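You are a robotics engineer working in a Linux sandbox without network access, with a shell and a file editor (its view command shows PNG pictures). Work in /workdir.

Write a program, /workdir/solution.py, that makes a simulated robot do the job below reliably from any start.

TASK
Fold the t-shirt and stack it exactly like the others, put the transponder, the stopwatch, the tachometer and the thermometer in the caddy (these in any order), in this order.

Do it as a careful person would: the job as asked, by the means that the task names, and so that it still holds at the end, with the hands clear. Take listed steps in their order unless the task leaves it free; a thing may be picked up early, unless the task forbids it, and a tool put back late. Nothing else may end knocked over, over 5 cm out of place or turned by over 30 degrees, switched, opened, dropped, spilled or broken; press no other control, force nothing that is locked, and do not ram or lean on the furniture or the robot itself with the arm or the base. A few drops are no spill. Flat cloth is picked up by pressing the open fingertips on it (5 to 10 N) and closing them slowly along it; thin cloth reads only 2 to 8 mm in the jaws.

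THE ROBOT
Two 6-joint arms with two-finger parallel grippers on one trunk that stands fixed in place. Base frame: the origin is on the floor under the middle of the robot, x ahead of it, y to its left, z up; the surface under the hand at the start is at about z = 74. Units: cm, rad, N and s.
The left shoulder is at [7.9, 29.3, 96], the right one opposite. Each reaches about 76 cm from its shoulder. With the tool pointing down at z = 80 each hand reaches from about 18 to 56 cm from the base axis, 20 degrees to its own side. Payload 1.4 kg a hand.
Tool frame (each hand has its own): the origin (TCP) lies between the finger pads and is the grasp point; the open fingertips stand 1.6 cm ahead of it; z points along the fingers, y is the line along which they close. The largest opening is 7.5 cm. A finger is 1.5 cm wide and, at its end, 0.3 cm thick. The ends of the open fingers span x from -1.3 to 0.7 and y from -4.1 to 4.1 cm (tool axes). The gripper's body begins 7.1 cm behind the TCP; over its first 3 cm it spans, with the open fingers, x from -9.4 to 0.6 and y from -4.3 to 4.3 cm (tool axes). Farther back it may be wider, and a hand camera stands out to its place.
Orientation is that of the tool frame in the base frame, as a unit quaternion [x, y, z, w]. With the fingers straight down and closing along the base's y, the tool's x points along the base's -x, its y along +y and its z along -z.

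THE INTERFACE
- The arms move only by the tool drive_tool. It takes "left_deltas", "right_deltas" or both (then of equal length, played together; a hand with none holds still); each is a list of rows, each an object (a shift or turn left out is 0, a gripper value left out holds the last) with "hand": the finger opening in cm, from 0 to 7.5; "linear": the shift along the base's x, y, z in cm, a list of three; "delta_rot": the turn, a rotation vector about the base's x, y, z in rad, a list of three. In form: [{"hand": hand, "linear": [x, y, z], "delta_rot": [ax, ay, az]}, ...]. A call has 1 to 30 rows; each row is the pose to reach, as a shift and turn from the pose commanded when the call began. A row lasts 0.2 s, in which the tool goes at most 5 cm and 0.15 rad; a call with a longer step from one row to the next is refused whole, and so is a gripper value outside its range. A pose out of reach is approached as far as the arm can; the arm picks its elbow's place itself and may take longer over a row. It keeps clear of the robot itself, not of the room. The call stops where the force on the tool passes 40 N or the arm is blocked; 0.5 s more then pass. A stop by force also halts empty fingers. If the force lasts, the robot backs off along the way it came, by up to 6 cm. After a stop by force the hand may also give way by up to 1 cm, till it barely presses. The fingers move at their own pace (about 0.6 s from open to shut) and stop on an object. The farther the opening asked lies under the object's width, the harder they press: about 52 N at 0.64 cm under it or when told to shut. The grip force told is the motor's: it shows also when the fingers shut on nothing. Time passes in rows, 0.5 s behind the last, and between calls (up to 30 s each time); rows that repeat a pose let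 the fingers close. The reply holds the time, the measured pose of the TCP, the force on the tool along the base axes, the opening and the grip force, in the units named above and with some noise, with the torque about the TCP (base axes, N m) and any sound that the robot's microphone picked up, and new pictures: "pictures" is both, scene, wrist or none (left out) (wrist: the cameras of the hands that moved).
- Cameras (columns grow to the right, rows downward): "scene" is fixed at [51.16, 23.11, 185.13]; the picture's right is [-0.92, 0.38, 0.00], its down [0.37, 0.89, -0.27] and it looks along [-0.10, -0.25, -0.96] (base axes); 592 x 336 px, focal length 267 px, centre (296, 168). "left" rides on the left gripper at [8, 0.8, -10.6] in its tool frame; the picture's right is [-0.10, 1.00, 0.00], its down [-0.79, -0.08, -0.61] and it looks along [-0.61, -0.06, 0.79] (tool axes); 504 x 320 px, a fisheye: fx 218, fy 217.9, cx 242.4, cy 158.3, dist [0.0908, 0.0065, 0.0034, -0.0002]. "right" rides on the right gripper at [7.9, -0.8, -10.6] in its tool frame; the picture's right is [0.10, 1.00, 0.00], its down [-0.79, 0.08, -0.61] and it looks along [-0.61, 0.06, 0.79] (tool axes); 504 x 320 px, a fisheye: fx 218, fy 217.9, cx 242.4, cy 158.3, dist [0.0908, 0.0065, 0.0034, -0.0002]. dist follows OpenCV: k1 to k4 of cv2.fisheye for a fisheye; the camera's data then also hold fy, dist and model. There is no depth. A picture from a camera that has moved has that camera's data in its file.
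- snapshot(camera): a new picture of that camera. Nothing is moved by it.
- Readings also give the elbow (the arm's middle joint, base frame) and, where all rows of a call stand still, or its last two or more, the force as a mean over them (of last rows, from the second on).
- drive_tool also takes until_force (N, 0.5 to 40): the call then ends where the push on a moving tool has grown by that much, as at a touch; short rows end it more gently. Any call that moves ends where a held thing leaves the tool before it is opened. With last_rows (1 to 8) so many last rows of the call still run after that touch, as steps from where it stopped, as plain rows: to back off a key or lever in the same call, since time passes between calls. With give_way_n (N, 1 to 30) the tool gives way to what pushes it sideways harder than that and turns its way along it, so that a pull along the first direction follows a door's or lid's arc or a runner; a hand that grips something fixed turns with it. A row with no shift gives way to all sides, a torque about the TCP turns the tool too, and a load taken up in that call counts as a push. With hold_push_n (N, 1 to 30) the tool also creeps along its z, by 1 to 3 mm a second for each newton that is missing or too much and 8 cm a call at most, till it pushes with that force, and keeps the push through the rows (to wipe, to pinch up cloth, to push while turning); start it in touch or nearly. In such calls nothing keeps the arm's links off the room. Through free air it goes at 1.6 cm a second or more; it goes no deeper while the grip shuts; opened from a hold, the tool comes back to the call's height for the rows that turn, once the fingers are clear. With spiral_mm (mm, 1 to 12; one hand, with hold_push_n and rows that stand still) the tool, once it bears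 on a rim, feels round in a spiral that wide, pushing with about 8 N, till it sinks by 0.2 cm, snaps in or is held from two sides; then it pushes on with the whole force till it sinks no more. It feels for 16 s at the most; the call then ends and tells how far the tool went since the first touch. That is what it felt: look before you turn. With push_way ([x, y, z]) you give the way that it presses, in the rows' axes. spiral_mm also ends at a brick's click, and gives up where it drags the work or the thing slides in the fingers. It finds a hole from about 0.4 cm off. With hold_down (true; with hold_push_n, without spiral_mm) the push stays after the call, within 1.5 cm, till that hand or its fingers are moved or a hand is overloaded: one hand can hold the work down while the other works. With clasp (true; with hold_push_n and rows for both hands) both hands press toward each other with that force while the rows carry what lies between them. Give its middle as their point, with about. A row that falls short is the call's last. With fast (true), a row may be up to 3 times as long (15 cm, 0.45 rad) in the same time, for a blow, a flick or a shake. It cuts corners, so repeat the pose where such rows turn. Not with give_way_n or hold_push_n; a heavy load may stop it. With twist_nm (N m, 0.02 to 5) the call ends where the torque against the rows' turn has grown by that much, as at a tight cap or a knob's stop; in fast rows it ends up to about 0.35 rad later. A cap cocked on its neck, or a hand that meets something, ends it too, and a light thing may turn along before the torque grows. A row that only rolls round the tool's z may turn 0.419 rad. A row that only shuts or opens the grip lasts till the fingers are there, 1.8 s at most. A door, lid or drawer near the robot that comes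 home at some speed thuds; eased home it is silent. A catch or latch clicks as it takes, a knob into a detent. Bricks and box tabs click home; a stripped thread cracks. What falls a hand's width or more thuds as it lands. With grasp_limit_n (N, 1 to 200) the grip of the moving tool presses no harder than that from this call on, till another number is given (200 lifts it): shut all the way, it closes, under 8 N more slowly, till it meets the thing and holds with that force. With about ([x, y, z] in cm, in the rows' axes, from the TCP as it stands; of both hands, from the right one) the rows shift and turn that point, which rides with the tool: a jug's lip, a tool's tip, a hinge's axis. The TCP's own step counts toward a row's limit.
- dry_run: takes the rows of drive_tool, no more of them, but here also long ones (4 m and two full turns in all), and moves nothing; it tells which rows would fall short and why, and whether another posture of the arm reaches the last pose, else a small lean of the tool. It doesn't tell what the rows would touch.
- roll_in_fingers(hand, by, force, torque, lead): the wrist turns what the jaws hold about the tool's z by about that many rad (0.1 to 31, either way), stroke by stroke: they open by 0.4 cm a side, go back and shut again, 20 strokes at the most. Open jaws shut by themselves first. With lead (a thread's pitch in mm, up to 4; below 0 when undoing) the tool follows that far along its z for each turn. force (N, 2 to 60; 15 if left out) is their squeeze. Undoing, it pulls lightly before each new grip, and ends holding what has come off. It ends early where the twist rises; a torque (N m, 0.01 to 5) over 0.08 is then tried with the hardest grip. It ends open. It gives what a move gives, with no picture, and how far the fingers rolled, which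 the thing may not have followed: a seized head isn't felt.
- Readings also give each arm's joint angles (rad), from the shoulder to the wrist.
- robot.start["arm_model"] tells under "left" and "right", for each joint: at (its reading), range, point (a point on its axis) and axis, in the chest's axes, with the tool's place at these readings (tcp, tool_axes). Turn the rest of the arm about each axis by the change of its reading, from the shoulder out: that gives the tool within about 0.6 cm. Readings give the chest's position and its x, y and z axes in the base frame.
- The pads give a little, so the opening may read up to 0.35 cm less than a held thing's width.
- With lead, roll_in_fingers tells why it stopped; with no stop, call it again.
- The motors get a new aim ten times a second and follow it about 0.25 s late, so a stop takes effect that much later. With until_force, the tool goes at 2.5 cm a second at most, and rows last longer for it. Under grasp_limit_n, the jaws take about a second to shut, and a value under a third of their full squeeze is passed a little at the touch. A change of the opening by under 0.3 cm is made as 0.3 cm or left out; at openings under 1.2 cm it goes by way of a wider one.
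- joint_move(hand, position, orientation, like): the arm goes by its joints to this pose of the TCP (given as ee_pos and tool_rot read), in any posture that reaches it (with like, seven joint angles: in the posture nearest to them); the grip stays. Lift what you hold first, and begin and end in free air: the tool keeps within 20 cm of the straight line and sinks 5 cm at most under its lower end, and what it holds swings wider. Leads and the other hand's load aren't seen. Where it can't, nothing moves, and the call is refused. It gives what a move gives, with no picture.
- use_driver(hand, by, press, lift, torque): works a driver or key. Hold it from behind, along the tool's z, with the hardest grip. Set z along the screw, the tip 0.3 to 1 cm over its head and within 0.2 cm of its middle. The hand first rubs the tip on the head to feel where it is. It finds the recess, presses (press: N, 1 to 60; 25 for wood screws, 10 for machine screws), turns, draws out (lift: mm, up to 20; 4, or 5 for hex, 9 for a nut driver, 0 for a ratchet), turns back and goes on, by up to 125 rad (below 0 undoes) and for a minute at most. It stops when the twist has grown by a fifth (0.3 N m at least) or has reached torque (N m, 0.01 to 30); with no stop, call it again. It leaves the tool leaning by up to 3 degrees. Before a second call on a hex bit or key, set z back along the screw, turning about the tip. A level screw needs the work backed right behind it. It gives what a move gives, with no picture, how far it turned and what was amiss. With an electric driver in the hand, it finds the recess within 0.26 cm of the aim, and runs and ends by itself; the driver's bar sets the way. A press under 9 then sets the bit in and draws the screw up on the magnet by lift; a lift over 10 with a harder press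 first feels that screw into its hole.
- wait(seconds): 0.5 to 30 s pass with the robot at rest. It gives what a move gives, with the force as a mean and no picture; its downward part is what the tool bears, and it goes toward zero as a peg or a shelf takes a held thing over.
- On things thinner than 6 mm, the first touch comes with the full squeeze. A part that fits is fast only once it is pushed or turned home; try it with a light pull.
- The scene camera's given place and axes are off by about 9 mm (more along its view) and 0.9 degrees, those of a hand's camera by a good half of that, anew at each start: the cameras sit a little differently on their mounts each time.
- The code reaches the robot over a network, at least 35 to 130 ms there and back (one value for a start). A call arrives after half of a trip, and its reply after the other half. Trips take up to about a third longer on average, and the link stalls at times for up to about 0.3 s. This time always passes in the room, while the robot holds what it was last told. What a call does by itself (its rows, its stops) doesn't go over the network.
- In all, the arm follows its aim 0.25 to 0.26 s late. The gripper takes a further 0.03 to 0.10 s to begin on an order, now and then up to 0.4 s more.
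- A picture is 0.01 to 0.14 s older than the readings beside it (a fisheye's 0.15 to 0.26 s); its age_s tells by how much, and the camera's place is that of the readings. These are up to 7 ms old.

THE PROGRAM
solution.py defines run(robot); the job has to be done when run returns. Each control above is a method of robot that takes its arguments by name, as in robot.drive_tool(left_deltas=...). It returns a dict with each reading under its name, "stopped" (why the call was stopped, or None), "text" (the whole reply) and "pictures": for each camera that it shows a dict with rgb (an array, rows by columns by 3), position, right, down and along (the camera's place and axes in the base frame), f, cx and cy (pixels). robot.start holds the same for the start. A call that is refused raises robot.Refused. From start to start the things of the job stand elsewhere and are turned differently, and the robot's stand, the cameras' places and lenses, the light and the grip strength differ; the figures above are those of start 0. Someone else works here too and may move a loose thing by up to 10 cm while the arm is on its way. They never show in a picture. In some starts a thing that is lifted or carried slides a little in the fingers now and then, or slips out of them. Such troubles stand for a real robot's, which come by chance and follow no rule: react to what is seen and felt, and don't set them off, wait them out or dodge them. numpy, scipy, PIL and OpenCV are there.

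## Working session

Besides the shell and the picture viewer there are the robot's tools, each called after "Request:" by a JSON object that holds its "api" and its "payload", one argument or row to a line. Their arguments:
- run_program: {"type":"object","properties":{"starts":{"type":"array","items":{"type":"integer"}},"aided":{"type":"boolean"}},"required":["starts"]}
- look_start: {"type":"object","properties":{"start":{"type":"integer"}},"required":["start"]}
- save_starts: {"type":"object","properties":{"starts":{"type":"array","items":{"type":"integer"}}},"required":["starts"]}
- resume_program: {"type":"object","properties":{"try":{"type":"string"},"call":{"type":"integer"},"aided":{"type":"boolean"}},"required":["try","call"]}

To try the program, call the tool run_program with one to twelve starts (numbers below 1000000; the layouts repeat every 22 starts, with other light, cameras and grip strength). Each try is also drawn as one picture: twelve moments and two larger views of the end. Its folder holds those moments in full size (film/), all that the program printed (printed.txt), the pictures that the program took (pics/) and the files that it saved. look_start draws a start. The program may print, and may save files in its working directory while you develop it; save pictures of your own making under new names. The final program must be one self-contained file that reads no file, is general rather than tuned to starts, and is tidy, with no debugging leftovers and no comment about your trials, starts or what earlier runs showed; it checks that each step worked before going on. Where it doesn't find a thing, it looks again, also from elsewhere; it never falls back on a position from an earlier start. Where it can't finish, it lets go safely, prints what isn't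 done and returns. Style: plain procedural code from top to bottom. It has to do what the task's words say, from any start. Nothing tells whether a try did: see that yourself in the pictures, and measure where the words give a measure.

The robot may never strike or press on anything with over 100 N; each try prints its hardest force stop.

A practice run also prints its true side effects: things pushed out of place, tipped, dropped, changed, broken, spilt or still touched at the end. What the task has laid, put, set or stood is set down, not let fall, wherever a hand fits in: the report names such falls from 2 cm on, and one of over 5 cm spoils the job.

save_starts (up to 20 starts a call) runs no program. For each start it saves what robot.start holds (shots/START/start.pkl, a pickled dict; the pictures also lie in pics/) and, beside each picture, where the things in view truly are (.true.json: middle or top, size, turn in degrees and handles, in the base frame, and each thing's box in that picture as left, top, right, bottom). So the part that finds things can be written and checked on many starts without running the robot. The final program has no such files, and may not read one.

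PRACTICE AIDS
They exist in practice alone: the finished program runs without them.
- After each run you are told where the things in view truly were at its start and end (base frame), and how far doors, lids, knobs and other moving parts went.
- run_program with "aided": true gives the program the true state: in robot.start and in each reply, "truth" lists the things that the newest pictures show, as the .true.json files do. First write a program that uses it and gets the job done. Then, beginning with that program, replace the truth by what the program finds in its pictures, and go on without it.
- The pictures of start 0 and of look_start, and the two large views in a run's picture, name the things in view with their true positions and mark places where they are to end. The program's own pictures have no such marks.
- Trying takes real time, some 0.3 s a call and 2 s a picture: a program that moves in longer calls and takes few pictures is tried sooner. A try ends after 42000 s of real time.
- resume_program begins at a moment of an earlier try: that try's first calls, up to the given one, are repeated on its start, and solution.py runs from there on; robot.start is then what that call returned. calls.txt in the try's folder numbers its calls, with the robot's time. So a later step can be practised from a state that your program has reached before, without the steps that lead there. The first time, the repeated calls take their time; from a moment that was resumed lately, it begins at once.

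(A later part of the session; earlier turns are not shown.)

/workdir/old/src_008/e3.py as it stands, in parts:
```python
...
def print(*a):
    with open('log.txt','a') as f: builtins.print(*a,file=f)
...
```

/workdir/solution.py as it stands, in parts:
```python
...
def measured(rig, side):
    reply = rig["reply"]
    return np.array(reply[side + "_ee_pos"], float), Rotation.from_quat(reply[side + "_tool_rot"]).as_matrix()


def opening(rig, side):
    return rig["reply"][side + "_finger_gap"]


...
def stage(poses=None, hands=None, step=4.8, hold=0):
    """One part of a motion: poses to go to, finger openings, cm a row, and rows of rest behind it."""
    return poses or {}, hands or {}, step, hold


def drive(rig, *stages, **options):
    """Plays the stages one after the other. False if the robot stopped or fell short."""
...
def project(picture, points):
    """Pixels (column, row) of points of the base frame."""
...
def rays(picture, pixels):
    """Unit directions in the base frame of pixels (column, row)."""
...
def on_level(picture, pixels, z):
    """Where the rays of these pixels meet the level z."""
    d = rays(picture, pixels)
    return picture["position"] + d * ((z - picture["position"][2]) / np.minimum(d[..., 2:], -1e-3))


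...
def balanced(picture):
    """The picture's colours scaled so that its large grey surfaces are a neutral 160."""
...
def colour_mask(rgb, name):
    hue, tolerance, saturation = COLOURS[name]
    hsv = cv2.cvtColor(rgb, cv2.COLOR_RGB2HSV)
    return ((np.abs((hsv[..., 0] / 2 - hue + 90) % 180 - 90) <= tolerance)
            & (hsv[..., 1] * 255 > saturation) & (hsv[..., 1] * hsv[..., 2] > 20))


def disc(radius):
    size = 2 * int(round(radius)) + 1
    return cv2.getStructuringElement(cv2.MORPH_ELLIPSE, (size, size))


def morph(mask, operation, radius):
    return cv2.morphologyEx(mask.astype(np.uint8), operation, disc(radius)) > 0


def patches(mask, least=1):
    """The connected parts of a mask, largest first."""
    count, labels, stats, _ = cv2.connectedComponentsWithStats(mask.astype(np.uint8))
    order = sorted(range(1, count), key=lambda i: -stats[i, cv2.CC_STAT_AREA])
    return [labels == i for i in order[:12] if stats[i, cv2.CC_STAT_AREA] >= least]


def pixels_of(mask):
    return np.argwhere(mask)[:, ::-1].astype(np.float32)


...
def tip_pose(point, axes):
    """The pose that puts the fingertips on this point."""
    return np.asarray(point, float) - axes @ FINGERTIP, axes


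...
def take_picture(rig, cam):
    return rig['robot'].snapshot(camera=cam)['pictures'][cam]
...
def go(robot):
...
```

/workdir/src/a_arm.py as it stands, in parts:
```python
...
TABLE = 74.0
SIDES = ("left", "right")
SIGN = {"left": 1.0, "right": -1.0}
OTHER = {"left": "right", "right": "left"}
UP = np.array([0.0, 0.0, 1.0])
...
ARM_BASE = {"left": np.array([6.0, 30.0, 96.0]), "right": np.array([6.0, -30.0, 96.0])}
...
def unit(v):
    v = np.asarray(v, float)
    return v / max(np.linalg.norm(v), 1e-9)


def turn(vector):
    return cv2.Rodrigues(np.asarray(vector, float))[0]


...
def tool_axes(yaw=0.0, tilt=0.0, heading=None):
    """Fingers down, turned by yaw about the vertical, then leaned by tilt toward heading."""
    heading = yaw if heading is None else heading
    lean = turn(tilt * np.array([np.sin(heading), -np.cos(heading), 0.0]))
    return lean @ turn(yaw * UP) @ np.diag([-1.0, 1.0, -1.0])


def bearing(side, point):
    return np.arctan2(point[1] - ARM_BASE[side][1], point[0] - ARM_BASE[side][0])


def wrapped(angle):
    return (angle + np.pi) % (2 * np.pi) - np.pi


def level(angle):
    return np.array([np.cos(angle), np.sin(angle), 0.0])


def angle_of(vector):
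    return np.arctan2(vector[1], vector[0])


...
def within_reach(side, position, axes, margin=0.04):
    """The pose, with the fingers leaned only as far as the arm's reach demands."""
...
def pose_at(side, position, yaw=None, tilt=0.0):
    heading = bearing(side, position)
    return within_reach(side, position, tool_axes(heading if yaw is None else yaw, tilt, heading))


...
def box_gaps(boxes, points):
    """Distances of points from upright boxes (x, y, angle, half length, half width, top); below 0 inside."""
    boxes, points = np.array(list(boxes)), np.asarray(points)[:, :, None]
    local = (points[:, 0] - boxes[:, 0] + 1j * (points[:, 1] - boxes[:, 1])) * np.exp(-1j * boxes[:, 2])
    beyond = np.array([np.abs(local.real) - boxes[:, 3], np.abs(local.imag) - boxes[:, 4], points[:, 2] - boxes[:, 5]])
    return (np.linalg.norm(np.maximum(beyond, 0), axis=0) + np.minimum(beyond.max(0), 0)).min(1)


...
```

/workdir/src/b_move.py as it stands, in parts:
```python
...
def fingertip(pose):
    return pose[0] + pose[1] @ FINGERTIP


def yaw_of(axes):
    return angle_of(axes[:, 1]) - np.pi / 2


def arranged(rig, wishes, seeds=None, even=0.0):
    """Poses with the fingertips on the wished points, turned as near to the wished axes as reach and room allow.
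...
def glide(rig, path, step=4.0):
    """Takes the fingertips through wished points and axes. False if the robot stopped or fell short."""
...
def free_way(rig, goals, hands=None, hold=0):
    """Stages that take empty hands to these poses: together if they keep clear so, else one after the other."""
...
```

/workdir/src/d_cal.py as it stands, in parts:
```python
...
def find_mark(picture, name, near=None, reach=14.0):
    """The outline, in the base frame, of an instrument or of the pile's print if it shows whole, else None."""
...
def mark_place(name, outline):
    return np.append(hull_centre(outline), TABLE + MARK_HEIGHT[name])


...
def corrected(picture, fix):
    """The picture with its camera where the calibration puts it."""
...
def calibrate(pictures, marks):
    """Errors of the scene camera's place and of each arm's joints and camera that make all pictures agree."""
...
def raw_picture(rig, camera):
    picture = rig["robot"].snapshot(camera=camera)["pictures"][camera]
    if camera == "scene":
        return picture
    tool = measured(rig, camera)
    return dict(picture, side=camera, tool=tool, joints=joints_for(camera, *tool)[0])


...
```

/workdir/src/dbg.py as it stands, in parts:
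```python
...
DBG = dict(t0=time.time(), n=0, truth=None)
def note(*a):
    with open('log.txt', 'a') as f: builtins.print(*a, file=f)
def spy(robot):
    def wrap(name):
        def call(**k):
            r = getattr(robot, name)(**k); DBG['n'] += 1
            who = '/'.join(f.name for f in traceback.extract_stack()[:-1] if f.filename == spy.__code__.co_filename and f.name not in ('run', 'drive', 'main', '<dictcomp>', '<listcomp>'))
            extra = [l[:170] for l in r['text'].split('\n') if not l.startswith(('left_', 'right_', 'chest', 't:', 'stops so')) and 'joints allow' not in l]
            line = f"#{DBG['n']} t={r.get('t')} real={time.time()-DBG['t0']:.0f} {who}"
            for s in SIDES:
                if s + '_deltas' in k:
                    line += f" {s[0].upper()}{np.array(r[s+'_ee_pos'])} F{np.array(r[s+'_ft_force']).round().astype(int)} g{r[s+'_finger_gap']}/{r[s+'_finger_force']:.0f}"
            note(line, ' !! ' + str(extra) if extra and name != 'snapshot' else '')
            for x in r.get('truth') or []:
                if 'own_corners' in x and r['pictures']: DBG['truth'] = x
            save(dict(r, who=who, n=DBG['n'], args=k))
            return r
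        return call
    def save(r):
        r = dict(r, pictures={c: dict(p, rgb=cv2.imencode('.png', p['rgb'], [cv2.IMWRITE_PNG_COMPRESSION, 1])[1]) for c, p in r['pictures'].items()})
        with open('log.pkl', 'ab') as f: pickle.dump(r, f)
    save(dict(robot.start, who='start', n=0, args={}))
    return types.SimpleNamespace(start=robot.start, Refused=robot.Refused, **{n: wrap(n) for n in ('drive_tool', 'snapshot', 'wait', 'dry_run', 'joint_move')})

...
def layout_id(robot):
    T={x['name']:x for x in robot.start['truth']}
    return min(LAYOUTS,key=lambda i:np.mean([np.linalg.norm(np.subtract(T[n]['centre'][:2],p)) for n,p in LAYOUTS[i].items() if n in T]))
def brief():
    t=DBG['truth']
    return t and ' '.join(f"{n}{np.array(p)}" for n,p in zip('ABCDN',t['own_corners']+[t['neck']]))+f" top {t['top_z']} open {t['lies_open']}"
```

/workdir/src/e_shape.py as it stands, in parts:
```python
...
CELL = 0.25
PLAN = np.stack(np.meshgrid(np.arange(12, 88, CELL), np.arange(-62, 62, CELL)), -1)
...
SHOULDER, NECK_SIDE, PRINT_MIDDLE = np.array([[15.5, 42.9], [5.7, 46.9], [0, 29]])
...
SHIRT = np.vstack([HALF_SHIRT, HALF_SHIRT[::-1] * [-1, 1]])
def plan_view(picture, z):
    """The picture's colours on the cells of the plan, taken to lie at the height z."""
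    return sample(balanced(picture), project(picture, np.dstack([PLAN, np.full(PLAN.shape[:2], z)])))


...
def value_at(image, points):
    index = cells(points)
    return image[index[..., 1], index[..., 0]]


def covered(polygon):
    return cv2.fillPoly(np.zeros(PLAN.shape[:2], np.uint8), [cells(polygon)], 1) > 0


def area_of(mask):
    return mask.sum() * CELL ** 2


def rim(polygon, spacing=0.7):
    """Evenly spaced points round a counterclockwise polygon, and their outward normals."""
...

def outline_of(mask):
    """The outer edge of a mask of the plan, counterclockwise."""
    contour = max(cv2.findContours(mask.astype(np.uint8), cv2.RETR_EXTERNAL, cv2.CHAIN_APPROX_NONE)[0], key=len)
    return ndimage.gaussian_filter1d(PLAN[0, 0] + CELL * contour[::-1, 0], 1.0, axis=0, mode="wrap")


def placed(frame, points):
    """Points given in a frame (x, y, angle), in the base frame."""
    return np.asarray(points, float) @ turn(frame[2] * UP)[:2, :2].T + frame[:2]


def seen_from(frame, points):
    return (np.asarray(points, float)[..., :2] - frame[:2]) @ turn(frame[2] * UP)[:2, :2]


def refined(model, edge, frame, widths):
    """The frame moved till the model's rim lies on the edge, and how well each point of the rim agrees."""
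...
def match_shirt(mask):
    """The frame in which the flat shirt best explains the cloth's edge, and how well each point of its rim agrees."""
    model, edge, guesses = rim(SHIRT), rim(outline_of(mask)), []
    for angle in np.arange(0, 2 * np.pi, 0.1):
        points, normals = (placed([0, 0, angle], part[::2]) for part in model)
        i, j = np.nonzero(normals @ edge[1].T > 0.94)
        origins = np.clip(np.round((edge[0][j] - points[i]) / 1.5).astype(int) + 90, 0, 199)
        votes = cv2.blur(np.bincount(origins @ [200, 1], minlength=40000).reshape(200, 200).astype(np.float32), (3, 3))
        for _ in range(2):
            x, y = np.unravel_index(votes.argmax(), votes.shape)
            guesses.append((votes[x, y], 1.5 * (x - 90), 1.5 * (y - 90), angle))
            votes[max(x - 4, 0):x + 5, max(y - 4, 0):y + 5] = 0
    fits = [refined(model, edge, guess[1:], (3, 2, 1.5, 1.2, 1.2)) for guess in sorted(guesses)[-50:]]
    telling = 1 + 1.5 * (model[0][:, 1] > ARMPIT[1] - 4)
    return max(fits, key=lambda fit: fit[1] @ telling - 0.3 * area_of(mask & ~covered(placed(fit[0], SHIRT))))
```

View /workdir/v/s.png

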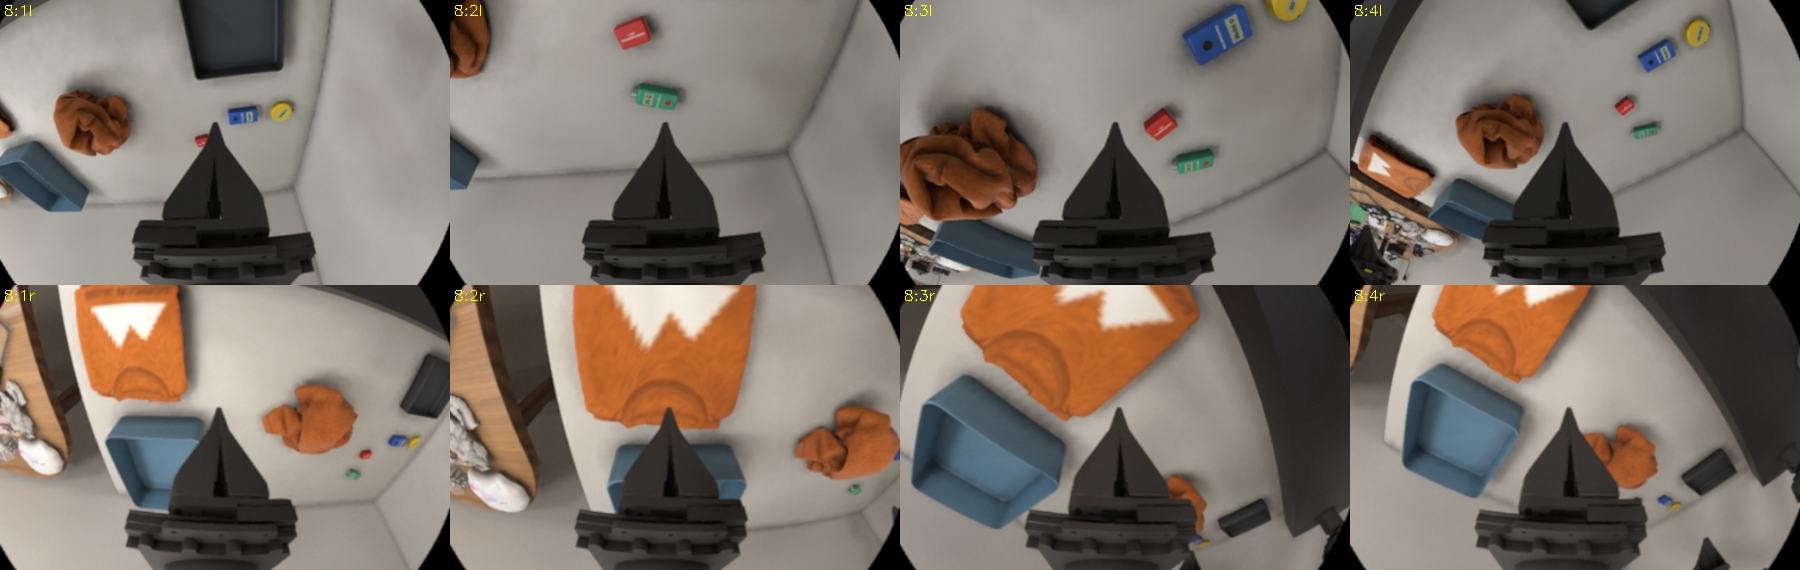

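```bash
cd /workdir; cat > src/f_room.py <<'E'


# ---------------------------------------------------------------- surveying the table

PILE_HALF, PILE_TOP = np.array([12.2, 10.75]), TABLE + 4.1
CADDY_HALF, CADDY_TOP = np.array([8.0, 8.0]), TABLE + 3.5
BASKET_TOP = TABLE + 8.4
ROBOT_PLATE = (4.0, 0.0, 0.0, 13.5, 43.0, 89.0)
CORNERS = np.array([[1, -1], [1, 1], [-1, 1], [-1, -1]])


class GivenUp(Exception):
    """A part of the job cannot be done."""


def at_height(point, z):
    return np.array([point[0], point[1], z], float)


def footprint(picture, name, top):
    """The cells on which something of this colour and height stands."""
    views = [plan_view(picture, z) for z in (TABLE + 0.6, top - 0.4)]
    if name == "dark":
        masks = [(rgb.max(2) < 88) & (rgb.max(2) > 0) & (np.ptp(rgb, axis=2) < 30) for rgb in views]
    else:
        masks = [colour_mask(rgb, name) for rgb in views]
    return np.logical_and(*(ndimage.binary_fill_holes(morph(mask, cv2.MORPH_CLOSE, 2)) for mask in masks))


def fit_rectangle(mask, half, centre):
    """The frame of a rectangle near centre whose sides lie on the mask's edge, and the share of them that do."""
    model, edge = rim(CORNERS * half), rim(outline_of(mask))
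    frame, weight = max((refined(model, edge, [*centre[:2], angle], (4, 3, 2, 1.5, 1, 1)) for angle in (0, 0.5, -0.5)),
                        key=lambda fit: fit[1].sum() - abs(fit[0][2]))
    return frame, weight.mean()


def find_pile(picture, near):
    for patch in patches(morph(footprint(picture, "cloth", PILE_TOP), cv2.MORPH_OPEN, 6), 250 / CELL ** 2):
        if value_at(patch, near):
            frame, share = fit_rectangle(patch, PILE_HALF, near)
            if share > 0.45:
                return (*frame, *PILE_HALF, PILE_TOP)
    return None


def find_caddy(picture):
    dark = footprint(picture, "dark", CADDY_TOP) & (PLAN[..., 0] > 18)
    fits = [fit_rectangle(morph(patch, cv2.MORPH_DILATE, 8) & dark, CADDY_HALF, PLAN[patch].mean(0))
            for patch in patches(morph(dark, cv2.MORPH_OPEN, 18), 120 / CELL ** 2)]
    frame, share = max(fits, key=lambda fit: fit[1], default=(None, 0))
    return (*frame, *CADDY_HALF, CADDY_TOP) if share > 0.55 else None


def box_round(points, top):
    centre, size, degrees = cv2.minAreaRect(np.asarray(points, np.float32))
    return (*centre, np.radians(degrees), size[0] / 2, size[1] / 2, top)


def overview(rig):
    """Draws both hands in before the chest, where they hide neither the pile nor the caddy."""
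    drive(rig, *free_way(rig, {s: pose_at(s, [21, 14 * SIGN[s], 103], -0.5 * SIGN[s]) for s in SIDES},
                         {s: 0 for s in SIDES}))


def find_marks(pictures, fixes):
    """Outlines of the instruments and the pile's print, each from the first picture that shows it whole."""
    marks = {}
    for picture, name in itertools.product(pictures, MARK_HEIGHT):
        if name not in marks:
            outline = find_mark(corrected(picture, fixes[picture.get("side", "scene")]), name)
            if outline is not None:
                marks[name] = outline
    return marks


def survey(rig):
    """Calibrates the cameras against each other and finds the pile, the caddy and all that is in the way."""
    overview(rig)
    pictures = [raw_picture(rig, "scene"), rig["robot"].start["pictures"]["scene"]]
    places = {name: mark_place(name, outline) for name, outline in find_marks(pictures, rig["fixes"]).items()}
    instruments = [place for name, place in places.items() if name != "print"]
    targets = {"left": np.mean(instruments, 0) if instruments else ARM_BASE["left"] + [45, 0, 0],
               "right": places.get("print", ARM_BASE["right"] + [20, 0, 0])}
    views = {"left": ((-16, -4, 26, 0), (-1, -4, 13, 0), (-6, -8, 14, 0.6), (-18, -2, 24, 0.25)),
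             "right": ((1, 0, 29, 0), (1, 3, 16, 0), (4, 5, 20, -1.2), (13, 22, 25, 1.1))}
    for i in range(4):
        drive(rig, *free_way(rig, {s: pose_at(s, at_height(targets[s], TABLE) + views[s][i][:3], views[s][i][3])
                                   for s in SIDES}, hold=4))
        pictures += [raw_picture(rig, s) for s in SIDES]
    places = {name: mark_place(name, outline) for name, outline in find_marks(pictures, rig["fixes"]).items()}
    if "print" not in places:
        raise GivenUp("the pile of folded shirts was not found")
    rig["fixes"] = calibrate(pictures, places)
    for name, outline in find_marks(pictures, rig["fixes"]).items():
        if name != "print":
            rig["boxes"][name] = box_round(outline, TABLE + 2)
    for picture in (corrected(p, rig["fixes"][p.get("side", "scene")]) for p in pictures):
        if "pile" not in rig["boxes"] and (box := find_pile(picture, places["print"] + [5.3, 0, 0])):
            rig["boxes"]["pile"] = box
        if "caddy" not in rig["boxes"] and (box := find_caddy(picture)):
            rig["boxes"]["caddy"] = box
        if "basket" not in rig["boxes"]:
            for patch in patches(morph(footprint(picture, "basket", BASKET_TOP), cv2.MORPH_OPEN, 6), 2500)[:1]:
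                rig["boxes"]["basket"] = box_round(PLAN[patch], BASKET_TOP)
    if not {"pile", "caddy"} <= set(rig["boxes"]):
        raise GivenUp("the pile or the caddy was not found")
    outermost = max(box[1] + max(box[3:5]) for name, box in rig["boxes"].items() if name != "plate")
    rig["boxes"]["beyond the things"] = (50, max(outermost + 2, rig["boxes"]["caddy"][1] + 17) + 20, 0, 60, 20, 200)
    rig["middle"] = (rig["boxes"]["pile"][1] + PILE_HALF[1] + rig["boxes"]["caddy"][1] - CADDY_HALF[1]) / 2
    note_survey(rig)


def parked(rig, side):
    beside = rig["boxes"]["caddy"][1] + 4 if side == "left" else rig["boxes"]["pile"][1] - 2
    return pose_at(side, [22, beside, 101], 0)


def shirt_mask(rig, picture):
    """The cells that the loose shirt covers, and those of them that show its white print."""
    rgb, pile = plan_view(picture, TABLE + 0.5), np.array(rig["boxes"]["pile"])
    cloth = colour_mask(rgb, "cloth") & (PLAN[..., 1] > pile[1])
    for z in (TABLE, PILE_TOP):
        corners = [at_height(corner, z) for corner in placed(pile, CORNERS * (PILE_HALF + 0.5))]
        cloth &= ~covered(on_level(picture, project(picture, corners), TABLE + 0.5))
    found = patches(morph(cloth, cv2.MORPH_OPEN, 2), 60 / CELL ** 2)
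    if not found:
        return None, None
    mask = ndimage.binary_fill_holes(found[0])
    return mask, mask & ~cloth & (rgb.min(2) > 100)


def look_at_shirt(rig):
    """Parks the hands and looks at the loose shirt from above, or else with the hands' cameras."""
    drive(rig, *free_way(rig, {s: parked(rig, s) for s in SIDES}))
    for camera in ("scene",) + SIDES:
        mask, white = shirt_mask(rig, take_picture(rig, camera))
        if mask is not None:
            note("LOOK", brief())
            return mask, white
    raise GivenUp("the shirt was not found")

E
cat > src/g_pinch.py <<'E'

# ---------------------------------------------------------------- pinching cloth

CLOTH_IN_JAWS = 0.08
BITE, PINCH_GAP = 2.8, 4.8


def edge_spot(mask, target, inward=None, bite=BITE):
    """The point a bite inside the cloth's edge where that is nearest to target, and the way inward there."""
    outline = outline_of(mask)
    point = outline[np.linalg.norm(outline - target[:2], axis=1).argmin()]
    way = unit(PLAN[mask & (np.linalg.norm(PLAN - point, axis=2) < 5)].mean(0) - point)
    return at_height(point + bite * way, TABLE), angle_of(way) if inward is None else inward


def held(point, yaw, travel=0.0, lead=0.0):
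    """A wish for fingertips at the point, with the hand leaning ahead of them along the direction of travel."""
    return np.asarray(point, float), tool_axes(yaw, lead, travel + np.pi)


def plan_pinch(rig, spots, turns, gap=PINCH_GAP):
    """Axes for pinching each hand's spot that leave its wrist room for the turn to come, and their cost."""
    def yaws(side):
        point, inward = spots[side]
        rolls = wrapped(inward + np.array([0.5, -0.5]) * np.pi - bearing(side, point))
        return [(max(abs(roll) - 1.7, 0) ** 2 + 0.5 * max(abs(roll + turns.get(side, 0)) - 1.7, 0) ** 2
                 + 0.03 * roll ** 2, roll + bearing(side, point)) for roll in rolls]

    best = (None, np.inf)
    for choice in sorted(itertools.product(*map(yaws, spots)), key=lambda choice: sum(c[0] for c in choice)):
        strain = sum(c[0] for c in choice)
        if strain + 0.15 < best[1]:
            poses, cost = arranged(rig, {s: held(spots[s][0] - gap / 2 * level(spots[s][1]), c[1])
                                         for s, c in zip(spots, choice)}, even=7)
            best = min(best, ({s: poses[s][1] for s in spots}, strain + cost), key=lambda plan: plan[1])
    return best


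def holding(rig):
    return [s for s in SIDES if s in rig["shut on cloth"] and opening(rig, s) > CLOTH_IN_JAWS]


def let_go(rig, sides=SIDES, onward=(0, 0, 0)):
    """Opens the fingers and draws them back and up, off the cloth."""
    rig["shut on cloth"] -= set(sides)
    back = {s: within_reach(s, rig["aim"][s][0] - 3 * rig["aim"][s][1][:, 2] + UP + onward, rig["aim"][s][1])
            for s in sides}
    drive(rig, stage(hands={s: 3.5 for s in sides}), stage(back, {s: 5 for s in sides}),
          stage({s: within_reach(s, position + 9 * UP, axes) for s, (position, axes) in back.items()}))


def pinch(rig, spots, plan, gap=PINCH_GAP):
    """Presses one fingertip on each spot and draws the other toward it from outside. True if all hands hold cloth."""
    def at(sides, height, width, deeper):
        poses = {}
        for s in sides:
            (point, inward), closing = spots[s], plan[s][:, 1] * [1, 1, 0]
            point = point + deeper * level(inward) - closing * np.sign(closing @ level(inward)) * width / 2
            poses[s] = within_reach(s, *tip_pose(point + height * UP, plan[s]))
        return poses

    note("PINCH", {s: (spots[s][0][:2], round(spots[s][1], 2), plan[s][:, 2].round(2).tolist(), round(yaw_of(plan[s]), 2)) for s in spots})
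    sides = list(spots)
    approach = free_way(rig, at(sides, 11, gap, 0), {s: gap for s in sides})
    for deeper in (0, 1.3):
        press = 1.5 + 0.5 * deeper
        if not drive(rig, *approach, stage(at(sides, 3.5, gap, deeper), {s: gap for s in sides}, step=3.8),
                     stage(at(sides, -press, gap, deeper), step=1.3, hold=1),
                     *[stage(at(sides, -press, width, deeper), {s: width for s in sides})
                       for width in np.linspace(gap, 0, int(gap / 1.2) + 1)[1:]], stage(hands={s: 0 for s in sides})):
            break
        rig["shut on cloth"] |= set(sides)
        sides, approach = [s for s in spots if s not in holding(rig)], []
        if not sides:
            return True
    let_go(rig, list(spots))
    return False


def put_down(rig):
    """After a slip or a stop: sets down in the free space whatever the hands still hold, and lets go."""
    sides = holding(rig)
    if len(sides) == 1:
        let_go(rig, [OTHER[sides[0]]])
        drive(rig, stage({OTHER[sides[0]]: parked(rig, OTHER[sides[0]])}))
    if sides:
        places = {s: [46, rig["middle"] + 10 * SIGN[s] * (len(sides) - 1)] for s in sides}
        glide(rig, [{s: held(at_height(places[s], z), bearing(s, places[s])) for s in sides}
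                    for z in (max(rig["aim"][sides[0]][0][2], TABLE + 25), TABLE + 5)], 4.8)
    let_go(rig, sides or SIDES)

E
cat > src/h_spread.py <<'E'

# ---------------------------------------------------------------- spreading the shirt

HANG_Z = 135.0
CHEST_X = 44.5
# Where a side of the flat shirt is gripped, and outside points that lie nearest to those places.
SIDE_GRIPS = np.array([[13.9, 2.0], [21.0, 36.2]])
SIDE_TARGETS = np.array([[23.0, -7.0], [25.0, 42.5]])


def watch_pose(rig, side):
    return pose_at(side, [33, rig["middle"] + 23 * SIGN[side], 98], -0.7 * SIGN[side], 0.9)


def hanging_length(picture, top):
    """How far the cloth in a hand's picture hangs down below the point top."""
    mask = morph(colour_mask(cv2.blur(balanced(picture), (3, 3)), "cloth"), cv2.MORPH_OPEN, 1)
    eye, forward, lengths = picture["position"], unit((top - picture["position"]) * [1, 1, 0]), [25]
    for patch in patches(mask, 60):
        d = rays(picture, pixels_of(patch))
        points = eye + d * ((top - eye) @ forward / np.maximum(d @ forward, 0.01))[:, None]
        if np.median(np.linalg.norm(points[:, :2] - top[:2], axis=1)) < 11:
            lengths.append(top[2] - points[:, 2].min())
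    return min(max(lengths), 54)


def sharpest_corner(rig, mask, rank):
    """A place where the cloth's edge juts out; far ones come first, since they hung free when it was laid."""
    outline = outline_of(mask)
    fullness = cv2.filter2D(mask.astype(np.float32), -1, disc(5 / CELL) / disc(5 / CELL).sum())
    score = (0.004 * outline[:, 0] + 0.01 * np.minimum(np.linalg.norm(outline - PLAN[mask].mean(0), axis=1), 14)
             - np.maximum(value_at(fullness, outline), 0.25)
             - 0.1 * np.maximum(4 - box_gaps(rig["boxes"].values(), [at_height(p, TABLE) for p in outline]), 0))
    for _ in range(rank):
        score[np.linalg.norm(outline - outline[score.argmax()], axis=1) < 7] -= 1
    return outline[score.argmax()]


def pick_up_corner(rig, mask, rank):
    """One hand takes a corner of the heap. Gives that hand, or None."""
    spot = edge_spot(mask, sharpest_corner(rig, mask, rank), bite=3.2)
    plans = {s: plan_pinch(rig, {s: spot}, {}) for s in SIDES}
    side = min(SIDES, key=lambda s: plans[s][1])
    return side if pinch(rig, {side: spot}, plans[side][0], 5.5) else None


def take_far_end(rig, holder):
    """The holder hangs the shirt up and trails its end over the table, where the other hand takes it.

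    Gives the length of cloth between the hands, or None."""
    taker = OTHER[holder]
    top, away = np.array([47, rig["middle"] + 7 * SIGN[taker], HANG_Z]), np.array([0, SIGN[holder], 0])
    rising = at_height((rig["aim"][holder][0] * 2 + top) / 3, max(rig["aim"][holder][0][2], TABLE + 26))
    drive(rig, stage({holder: pose_at(holder, rising), taker: parked(rig, taker)}),
          stage({holder: pose_at(holder, top), taker: watch_pose(rig, taker)}, {taker: 7}, hold=2))
    if holding(rig) != [holder]:
        return None
    length = hanging_length(take_picture(rig, taker), fingertip(measured(rig, holder)))
    note("LENGTH", round(length, 1), brief())
    end = at_height(top + 30 * away, TABLE + max(length - 19, 8))
    drive(rig, stage({holder: pose_at(holder, at_height(top + away, TABLE + length + 2))}),
          stage({holder: pose_at(holder, end, -0.8 * SIGN[holder])}, step=4))
    mask = shirt_mask(rig, take_picture(rig, "scene"))[0]
    if mask is None or holding(rig) != [holder]:
        return None
    spots = {taker: edge_spot(mask, end - 200 * away, bite=3.2)}
    return length - 2.5 if pinch(rig, spots, plan_pinch(rig, spots, {})[0], 5.5) else None


def lay_out(rig, ends, drops, travel, yaws, final_yaws, run):
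    """The path on which the hanging shirt is trailed onto the table, till the fingertips are at their ends."""
    path = []
    for share, extra, lead in ((1, (run, 3), 0), (1, (-4, -4), 0), (0.5, (-1, 0), 0.2), (0, (5, 5.5), 0.4),
                               (0, (0, 1.3), 0.5)):
        path.append({})
        for s in SIDES:
            point = (at_height(ends[s], TABLE + share * drops[s] + extra[1])
                     - (share * drops[s] + extra[0]) * level(travel))
            point[0] = np.clip(point[0], 22, 73)
            path[-1][s] = held(point, yaws[s] if share else final_yaws[s], travel, lead)
    return path


def open_up(rig, holder):
    """From a hold in one hand: takes the shirt by two far ends, pulls it open and lays it down."""
    for last in (False, False, True):
        span = take_far_end(rig, holder)
        if span is None:
            return put_down(rig)
        taker = OTHER[holder]
        lifted = {taker: held([47, rig["middle"] + (span - 25) * SIGN[taker], TABLE + 32], -SIGN[taker]),
                  holder: held([47, rig["middle"] + 21 * SIGN[holder], TABLE + 32], -SIGN[holder])}
        if span > 43 or last:
            break
        glide(rig, [lifted], 4.8)
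        let_go(rig, [holder], [0, 6 * SIGN[holder], 0])
        holder = taker
    yaws = {s: -1.2 * SIGN[s] for s in SIDES}
    paths = [lay_out(rig, {s: [26, rig["middle"] + SIGN[s] * width / 2] for s in SIDES}, {s: 32 for s in SIDES},
                     np.pi, yaws, yaws, 9) for width in (span, min(span, 43))]
    if glide(rig, [lifted] + paths[0][:3] + paths[1][3:], 4.4):
        return let_go(rig)
    return put_down(rig)


def clearances(rig, frame):
    """How far each point round the flat shirt is from the things beside it."""
    points = np.pad(placed(frame, SHIRT_RIM[0][::3]), ((0, 0), (0, 1)), constant_values=TABLE - 9)
    return box_gaps([box for name, box in rig["boxes"].items() if name != "plate"], points)


def roles(frame):
    """For a shirt that lies sideways: the hand at its hem, the hand at its collar, and the sign of its near side."""
    return ("left", "right", 1) if np.cos(frame[2]) < 0 else ("right", "left", -1)


def awkwardness(rig, frame):
    """How badly a flat shirt lies for being folded: too close to other things, or too far to reach."""
    hem_hand, collar_hand, near = roles(frame)
    reaches = ((collar_hand, (7.5, 2.5), 56), (hem_hand, (-7.5, 42.5), 66), (hem_hand, (8, 42), 55),
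               (collar_hand, (-21, 36), 60), (hem_hand, (-14, 2), 57))
    return (sum(max(np.linalg.norm(placed(frame, [near * u, v]) - ARM_BASE[s][:2]) - easy, 0) ** 2
                for s, (u, v), easy in reaches) / 10 + (np.maximum(2.5 - clearances(rig, frame), 0) ** 2).sum() / 4
            + 40 * np.sin(frame[2]) ** 2 + max(23 - placed(frame, SIDE_GRIPS * [near, 1])[:, 0].min(), 0) ** 2)


def best_place(rig, facing):
    """The frame, about this angle, in which the flat shirt lies best."""
    frames = [np.append([CHEST_X, rig["middle"] + y] - placed([0, 0, angle], [0, 36]) * [1, 0.65], angle)
              for y in np.arange(-9, 9.1, 0.75) for angle in facing + np.arange(-0.24, 0.25, 0.06)]
    return min(frames, key=lambda frame: awkwardness(rig, frame))


def lay_by_side(rig, mask, frame, face_up):
    """Takes a hem corner and the sleeve above it, and lays the shirt down sideways with its front below."""
    options = []
    for side, goal in itertools.product((1, -1), rig["places"]):
        hands, mirror = roles(goal)[:2], np.array([side, 1])
        spots = {s: edge_spot(mask, target) for s, target in zip(hands, placed(frame, SIDE_TARGETS * mirror))}
        points = np.array([spots[s][0][:2] for s in hands])
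        laid_side = -side if face_up else side
        ends = placed(goal, SIDE_GRIPS * [laid_side, 1])
        twist = wrapped(angle_of(ends[1] - ends[0]) - angle_of(points[1] - points[0]))
        doubt = np.linalg.norm(points - placed(frame, SIDE_GRIPS * mirror), axis=1).sum()
        options.append((0.2 * doubt + 0.2 * twist ** 2 + 0.05 * awkwardness(rig, goal) + 9 * max(abs(twist) - 2.1, 0),
                        spots, dict(zip(hands, ends)), twist, goal[2] + np.pi * (laid_side < 0)))
    options = sorted(options, key=lambda option: option[0])[:2]
    plans = [plan_pinch(rig, option[1], {s: option[3] for s in SIDES}) for option in options]
    note("SIDE OPTIONS", [(round(o[0], 2), round(o[3], 2), round(o[4], 2), round(p[1], 2)) for o, p in zip(options, plans)])
    (_, spots, ends, twist, travel), (plan, _) = min(zip(options, plans), key=lambda both: both[0][0] + both[1][1])
    if not pinch(rig, spots, plan):
        return None
    slack = {s: (yaw_of(plan[s]) + twist - travel) % np.pi - np.pi / 2 for s in SIDES}
    yaws = {s: yaw_of(plan[s]) + twist - slack[s] for s in SIDES}
    drops = dict(zip(spots, (DROP, DROP + RISE)))
    path = lay_out(rig, ends, drops, travel, yaws, {s: yaws[s] + slack[s] * (1 - 2 * face_up) for s in SIDES}, 5)
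    middle = (spots["left"][0] + spots["right"][0]) / 2
    lift = []
    for share, height in ((0, 0.15), (0.35, 0.45), (0.7, 0.75), (1, 1.03)):
        centre = middle + share * (np.array([CHEST_X, (ends["left"][1] + ends["right"][1]) / 2, TABLE]) - middle)
        lift.append({s: held(centre + turn(share * twist * UP) @ (spots[s][0] - middle) + height * drops[s] * UP,
                             yaw_of(plan[s]) + share * (twist - slack[s])) for s in SIDES})
    if glide(rig, lift + path, 4.4):
        return let_go(rig)
    return put_down(rig)


def lies_flat(rig, mask, frame):
    """Whether the body and the shoulders lie spread, and where they can be folded."""
    body = covered(placed(frame, np.column_stack([np.clip(SHIRT[:, 0], -14, 14), SHIRT[:, 1]])))
    whole = covered(placed(frame, SHIRT))
    missing = [area_of(morph(part, cv2.MORPH_ERODE, 1.3 / CELL) & ~mask) for part in (body, whole)]
    note("FLAT missing", missing, "outside", area_of(mask & ~morph(whole, cv2.MORPH_DILATE, 1.5 / CELL)), "awkward", round(awkwardness(rig, frame), 1))
    return (missing[0] < 10 and missing[1] < 70 and area_of(mask & ~morph(whole, cv2.MORPH_DILATE, 1.5 / CELL)) < 25
            and awkwardness(rig, frame) < min(awkwardness(rig, place) for place in rig["places"]) + 25)


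def spread_shirt(rig):
    """Works on the shirt till it lies flat and face down. Gives its mask and frame."""
    rig["places"], misses = [best_place(rig, facing) for facing in (0, np.pi)], 0
    note("PLACES", [(p.round(2).tolist(), round(awkwardness(rig, p), 1), round(clearances(rig, p).min(), 1)) for p in rig["places"]])
    for _ in range(14):
        mask, white = look_at_shirt(rig)
        frame, agreement = match_shirt(mask)
        face_up = area_of(white & (np.linalg.norm(PLAN - placed(frame, PRINT_MIDDLE), axis=2) < 9)) > 8
        note_match(frame, agreement, mask, white, face_up)
        if agreement.mean() < 0.3 or area_of(mask) < 850:
            holder = pick_up_corner(rig, mask, misses % 3)
            misses += holder is None
            if holder:
                open_up(rig, holder)
        elif face_up or not lies_flat(rig, mask, frame):
            lay_by_side(rig, mask, frame, face_up)
        else:
            return mask, frame
    raise GivenUp("the shirt could not be spread flat")

E
cat > src/i_fold.py <<'E'

# ---------------------------------------------------------------- folding and stacking the shirt

HEM_HALF, SHOULDER_HALF = 9.8, 11.0
STRIP_HALF = np.array([[HEM_HALF, 0], [SHOULDER_HALF, 44.7], NECK_SIDE, [2, 45.6]])
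STRIP = np.vstack([STRIP_HALF, STRIP_HALF[::-1] * [-1, 1]])


def fold_over(rig, spots, distances, travel, landing):
    """Pinches the spots and carries them on arcs, each over its distance along travel. True if nothing slipped."""
    def mirrored(yaw):
        return -2 * ((yaw - travel) % np.pi - np.pi / 2)

    plan, cost = plan_pinch(rig, spots, {s: mirrored(spots[s][1] + np.pi / 2) for s in spots})
    note("FOLD", {s: round(d, 1) for s, d in distances.items()}, "cost", round(cost, 2))
    if not pinch(rig, spots, plan):
        return False
    path = []
    for t in np.linspace(0, 1, 7)[1:]:
        arc = (1 - np.cos(np.pi * t)) / 2 * level(travel) + 0.41 * np.sin(np.pi * t) * UP
        path.append({s: held(spots[s][0] + distances[s] * arc + landing * np.sqrt(t) * UP,
                             yaw_of(plan[s]) + t * mirrored(yaw_of(plan[s])), travel, 0.6 * t) for s in spots})
    done = glide(rig, path)
    let_go(rig, list(spots), level(travel))
    return done


def trued(mask, frame, shape):
    """The frame of this shape refitted so that it runs from the middle of the hem to the middle of the neck."""
    model, edge, ends = rim(shape), rim(outline_of(mask)), []
    for v, part in ((0, model[0][:, 1] < 14), (NECK_SIDE[1], model[0][:, 1] > 38)):
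        ends.append(placed(refined([a[part] for a in model], edge, frame, (2, 1.5, 1, 1))[0], [0, v]))
    angle = angle_of(ends[1] - ends[0]) - np.pi / 2
    return np.append(ends[1] - placed([0, 0, angle], [0, NECK_SIDE[1]]), angle)


def fold_side(rig, mask, frame, side):
    """Folds one side with its sleeve onto the back."""
    travel = frame[2] + np.pi * (side > 0)
    hem, sleeve = placed(frame, SIDE_TARGETS * [side, 1])
    spots = dict(zip(roles(frame), (edge_spot(mask, hem, travel, 3.4), edge_spot(mask, sleeve, travel + 0.6 * side))))
    distances = {}
    for s, (point, _) in spots.items():
        u, v = seen_from(frame, point)
        distances[s] = max(2 * (side * u - np.interp(v, STRIP_HALF[:2, 1], STRIP_HALF[:2, 0])) - 0.3, 3)
    return fold_over(rig, spots, distances, travel, 1.8)


def half_width(mask, frame, side):
    """How far the cloth reaches to one side of the frame's middle line, in bands from the hem to the shoulders."""
    u, v = seen_from(frame, outline_of(mask)).T
    return np.array([np.max(side * u[np.abs(v - band) < 3], initial=0) for band in (4, 10, 16, 22, 28, 34, 40)])


def fold_hem(rig, mask, frame):
    """Folds the hem up onto the shoulders."""
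    hem_hand, collar_hand, near = roles(frame)
    travel = frame[2] + np.pi / 2
    spots = {s: edge_spot(mask, placed(frame, [u, -3]), travel) for s, u in ((collar_hand, 7.5 * near),
                                                                           (hem_hand, -7.5 * near))}
    return fold_over(rig, spots, {s: 45.3 - BITE - seen_from(frame, spots[s][0])[1] for s in spots}, travel, 2.8)


def stack_packet(rig, mask, frame):
    """Takes the folded shirt by both shoulders and lays it, front up, on the pile."""
    hem_hand, collar_hand, near = roles(frame)
    pile = np.array(rig["boxes"]["pile"])
    u, v = seen_from(frame, outline_of(mask)).T
    crease, neck = np.percentile(v, [6, 99])
    middle, grip_line = np.percentile(u, [8, 92]).mean(), neck - 4.8
    spots = {s: (at_height(placed(frame, [middle + across, grip_line]), TABLE), frame[2] - np.pi / 2)
             for s, across in ((hem_hand, GRIP_HALF * near), (collar_hand, -GRIP_HALF * near))}
    twist = wrapped(pile[2] + np.pi / 2 - frame[2])
    plan, cost = plan_pinch(rig, spots, {s: twist for s in SIDES}, 6)
    note("STACK length", round(neck - crease, 1), "width", np.percentile(u, [8, 92]), "cost", round(cost, 2))
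    if not pinch(rig, spots, plan, 6):
        return False
    drop, half = grip_line - crease, (neck - crease) / 2
    slack = {s: (yaw_of(plan[s]) - frame[2] + np.pi / 2) % np.pi - np.pi / 2 for s in SIDES}
    arms = {s: spots[s][0] - (spots["left"][0] + spots["right"][0]) / 2 for s in SIDES}

    def both(centre, z, share, lying, lead=0.0):
        return {s: held(at_height(centre, z) + turn(share * twist * UP) @ arms[s],
                        yaw_of(plan[s]) + share * twist + (lying - 1) * slack[s], pile[2], lead) for s in SIDES}

    above, edge, high = placed(frame, [middle, crease + 5]), placed(pile, [-half, 0]), PILE_TOP + drop + 4.5
    edge[0] = max(edge[0], NEAREST)
    carry = [both(placed(frame, [middle, grip_line - 3]), TABLE + 9, 0, 0.7), both(above, TABLE + drop + 1, 0, 0),
             both(0.8 * above + 0.2 * edge, high, 0.35, 0), both(0.45 * above + 0.55 * edge, high, 0.8, 0),
             both(edge + [2, 0], high, 1, 0)]
    lay = [both(edge, PILE_TOP + drop + 1.5, 1, 0), both(placed(pile, [2.5 - half, 0]), PILE_TOP + drop - 2.5, 1, 0),
           both(placed(pile, [0.5 * drop - half, 0]), PILE_TOP + 0.5 * drop + 2, 1, -0.5, 0.5 * LEAD),
           both(placed(pile, [drop - 3 - half, 0]), PILE_TOP + 5, 1, -1, LEAD),
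           both(placed(pile, [drop - half, 0]), PILE_TOP + 2, 1, -1, LEAD)]
    if not (glide(rig, carry, 3.5) and drive(rig, stage(hands={s: 0 for s in SIDES}, hold=1), pictures="both") and glide(rig, lay, 2.5)):
        put_down(rig)
        return False
    peek(rig)
    let_go(rig)
    return True


def fold_shirt(rig):
    mask, frame = spread_shirt(rig)
    frame, near = trued(mask, frame, SHIRT), roles(frame)[2]
    for side in (-near, near):
        for _ in range(2):
            fold_side(rig, mask, frame, side)
            mask = look_at_shirt(rig)[0]
            note("HALF", side, half_width(mask, frame, side))
            if half_width(mask, frame, side).max() < 15:
                break
    frame = trued(mask, frame, STRIP)
    fold_hem(rig, mask, frame)
    mask = look_at_shirt(rig)[0]
    stack_packet(rig, mask, frame)
    overview(rig)
    final_look(rig)

E
cat > src/z_run.py <<'E'

def run(robot):
    robot = spy(robot)
    rig = {"robot": robot, "reply": robot.start, "boxes": {"plate": ROBOT_PLATE}, "shut on cloth": set(),
           "fixes": {"scene": np.zeros(6), "left": np.zeros(12), "right": np.zeros(12)}}
    rig["aim"] = {s: measured(rig, s) for s in SIDES}
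    try:
        survey(rig)
        if MODE == "survey":
            look_at_shirt(rig)
            return
        fold_shirt(rig)
    except GivenUp as reason:
        print("Not done:", reason)
E
python3 - <<'E'
s=open('/workdir/src/e_shape.py').read()
s=s.replace('''def outline_of''','''SHIRT_RIM = rim(SHIRT)


def outline_of''').replace("rim(SHIRT), rim(outline_of(mask)), []","SHIRT_RIM, rim(outline_of(mask)), []")
open('/workdir/src/e_shape.py','w').write(s)
s=open('/workdir/src/dbg.py').read()
s=s.replace("if 'own_corners' in x and r['pictures']: DBG['truth'] = x","if 'own_corners' in x and x['name'].startswith('orange') and r['pictures']: DBG['truth'] = x")
s=s.replace("            save(dict(r, who=who, n=DBG['n'], args=k))\n","            save(dict(r, who=who, n=DBG['n'], args=k)); DBG['last'] = r\n            if r.get('t'): DBG['t'] = r['t']\n            if name == 'snapshot' and k['camera'] == 'scene' and time.time() - DBG['t0'] > REAL_LIMIT - 1500 * ('spread' in who) and 'stack' not in who and 'final' not in who: raise GivenUp('time')\n")
s=s.replace("def spy(robot):\n","def spy(robot):\n    DBG['start'] = robot.start; variant(layout_id(robot) if robot.start.get('truth') else 0)\n")
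s=s.replace("('run', 'drive', 'main',","('run', 'drive', 'main', 'fold_shirt', 'raw_picture', 'take_picture',")
s+='''
def note_survey(rig):
    T={x['name']:x for x in (DBG['start'].get('truth') or [])[::-1]}
    for n,b in rig['boxes'].items():
        t=T.get({'pile':'folded club t-shirt'}.get(n,n))
        if n!='plate': note('BOX',n,np.array(b),t and ('err',np.array(b[:2])-t['centre'][:2],round((np.degrees(b[2])-t['yaw']+45)%90-45,1)))
def note_match(frame,agreement,mask,white,face_up):
    note('MATCH',frame.round(2).tolist(),'agree',round(agreement.mean(),2),'area',area_of(mask),'white',area_of(white),face_up)
def peek(rig):
    for c in ('scene','left','right'): raw_picture(rig,c)
def final_look(rig):
    raw_picture(rig,'scene'); p=rig['boxes']['pile']; note('END',DBG['truth'],[x for x in DBG['last'].get('truth') or [] if x['name'].startswith('folded')])
    drive(rig,stage({'right':pose_at('right',[p[0]-5,p[1],101],0,-0.15)},{'right':7.5},hold=1)); raw_picture(rig,'right')
'''
open('/workdir/src/dbg.py','w').write(s)
E
cat > src/var.py <<'E'
MODE='survey'; REAL_LIMIT=6000
def variant(i):
    global DROP,RISE,GRIP_HALF,NEAREST,LEAD
    DROP=41; RISE=(6,2)[i%2]; GRIP_HALF=8; NEAREST=19.5; LEAD=(0.6,1.0)[i//2%2]
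    note('VARIANT',i,'rise',RISE,'lead',LEAD)
E
cat > build.sh <<'E'
cd /workdir; cat src/[a-k]_*.py src/dbg.py src/var.py src/z_run.py > solution.py; python3 -c "import ast;ast.parse(open('solution.py').read())"
E
sh build.sh; python3 --version; python3 -m pyflakes solution.py 2>&1 | head; cd /tmp/w 2>/dev/null || mkdir -p /tmp/w; cd /tmp/w; python3 - <<'E'
import numpy as np
a={};b={}
exec(open('/workdir/solution.py').read(),a); exec(open('/workdir/old/src_008/a_arm.py').read(),b)
q=np.random.rand(6); print(np.abs(a['arm_chain']('left',q)[1]-b['arm_chain']('left',q)[1]).max())
E
```

```text
Python 3.13.15
python3.13: No module named pyflakes
2.220446049250313e-16
```

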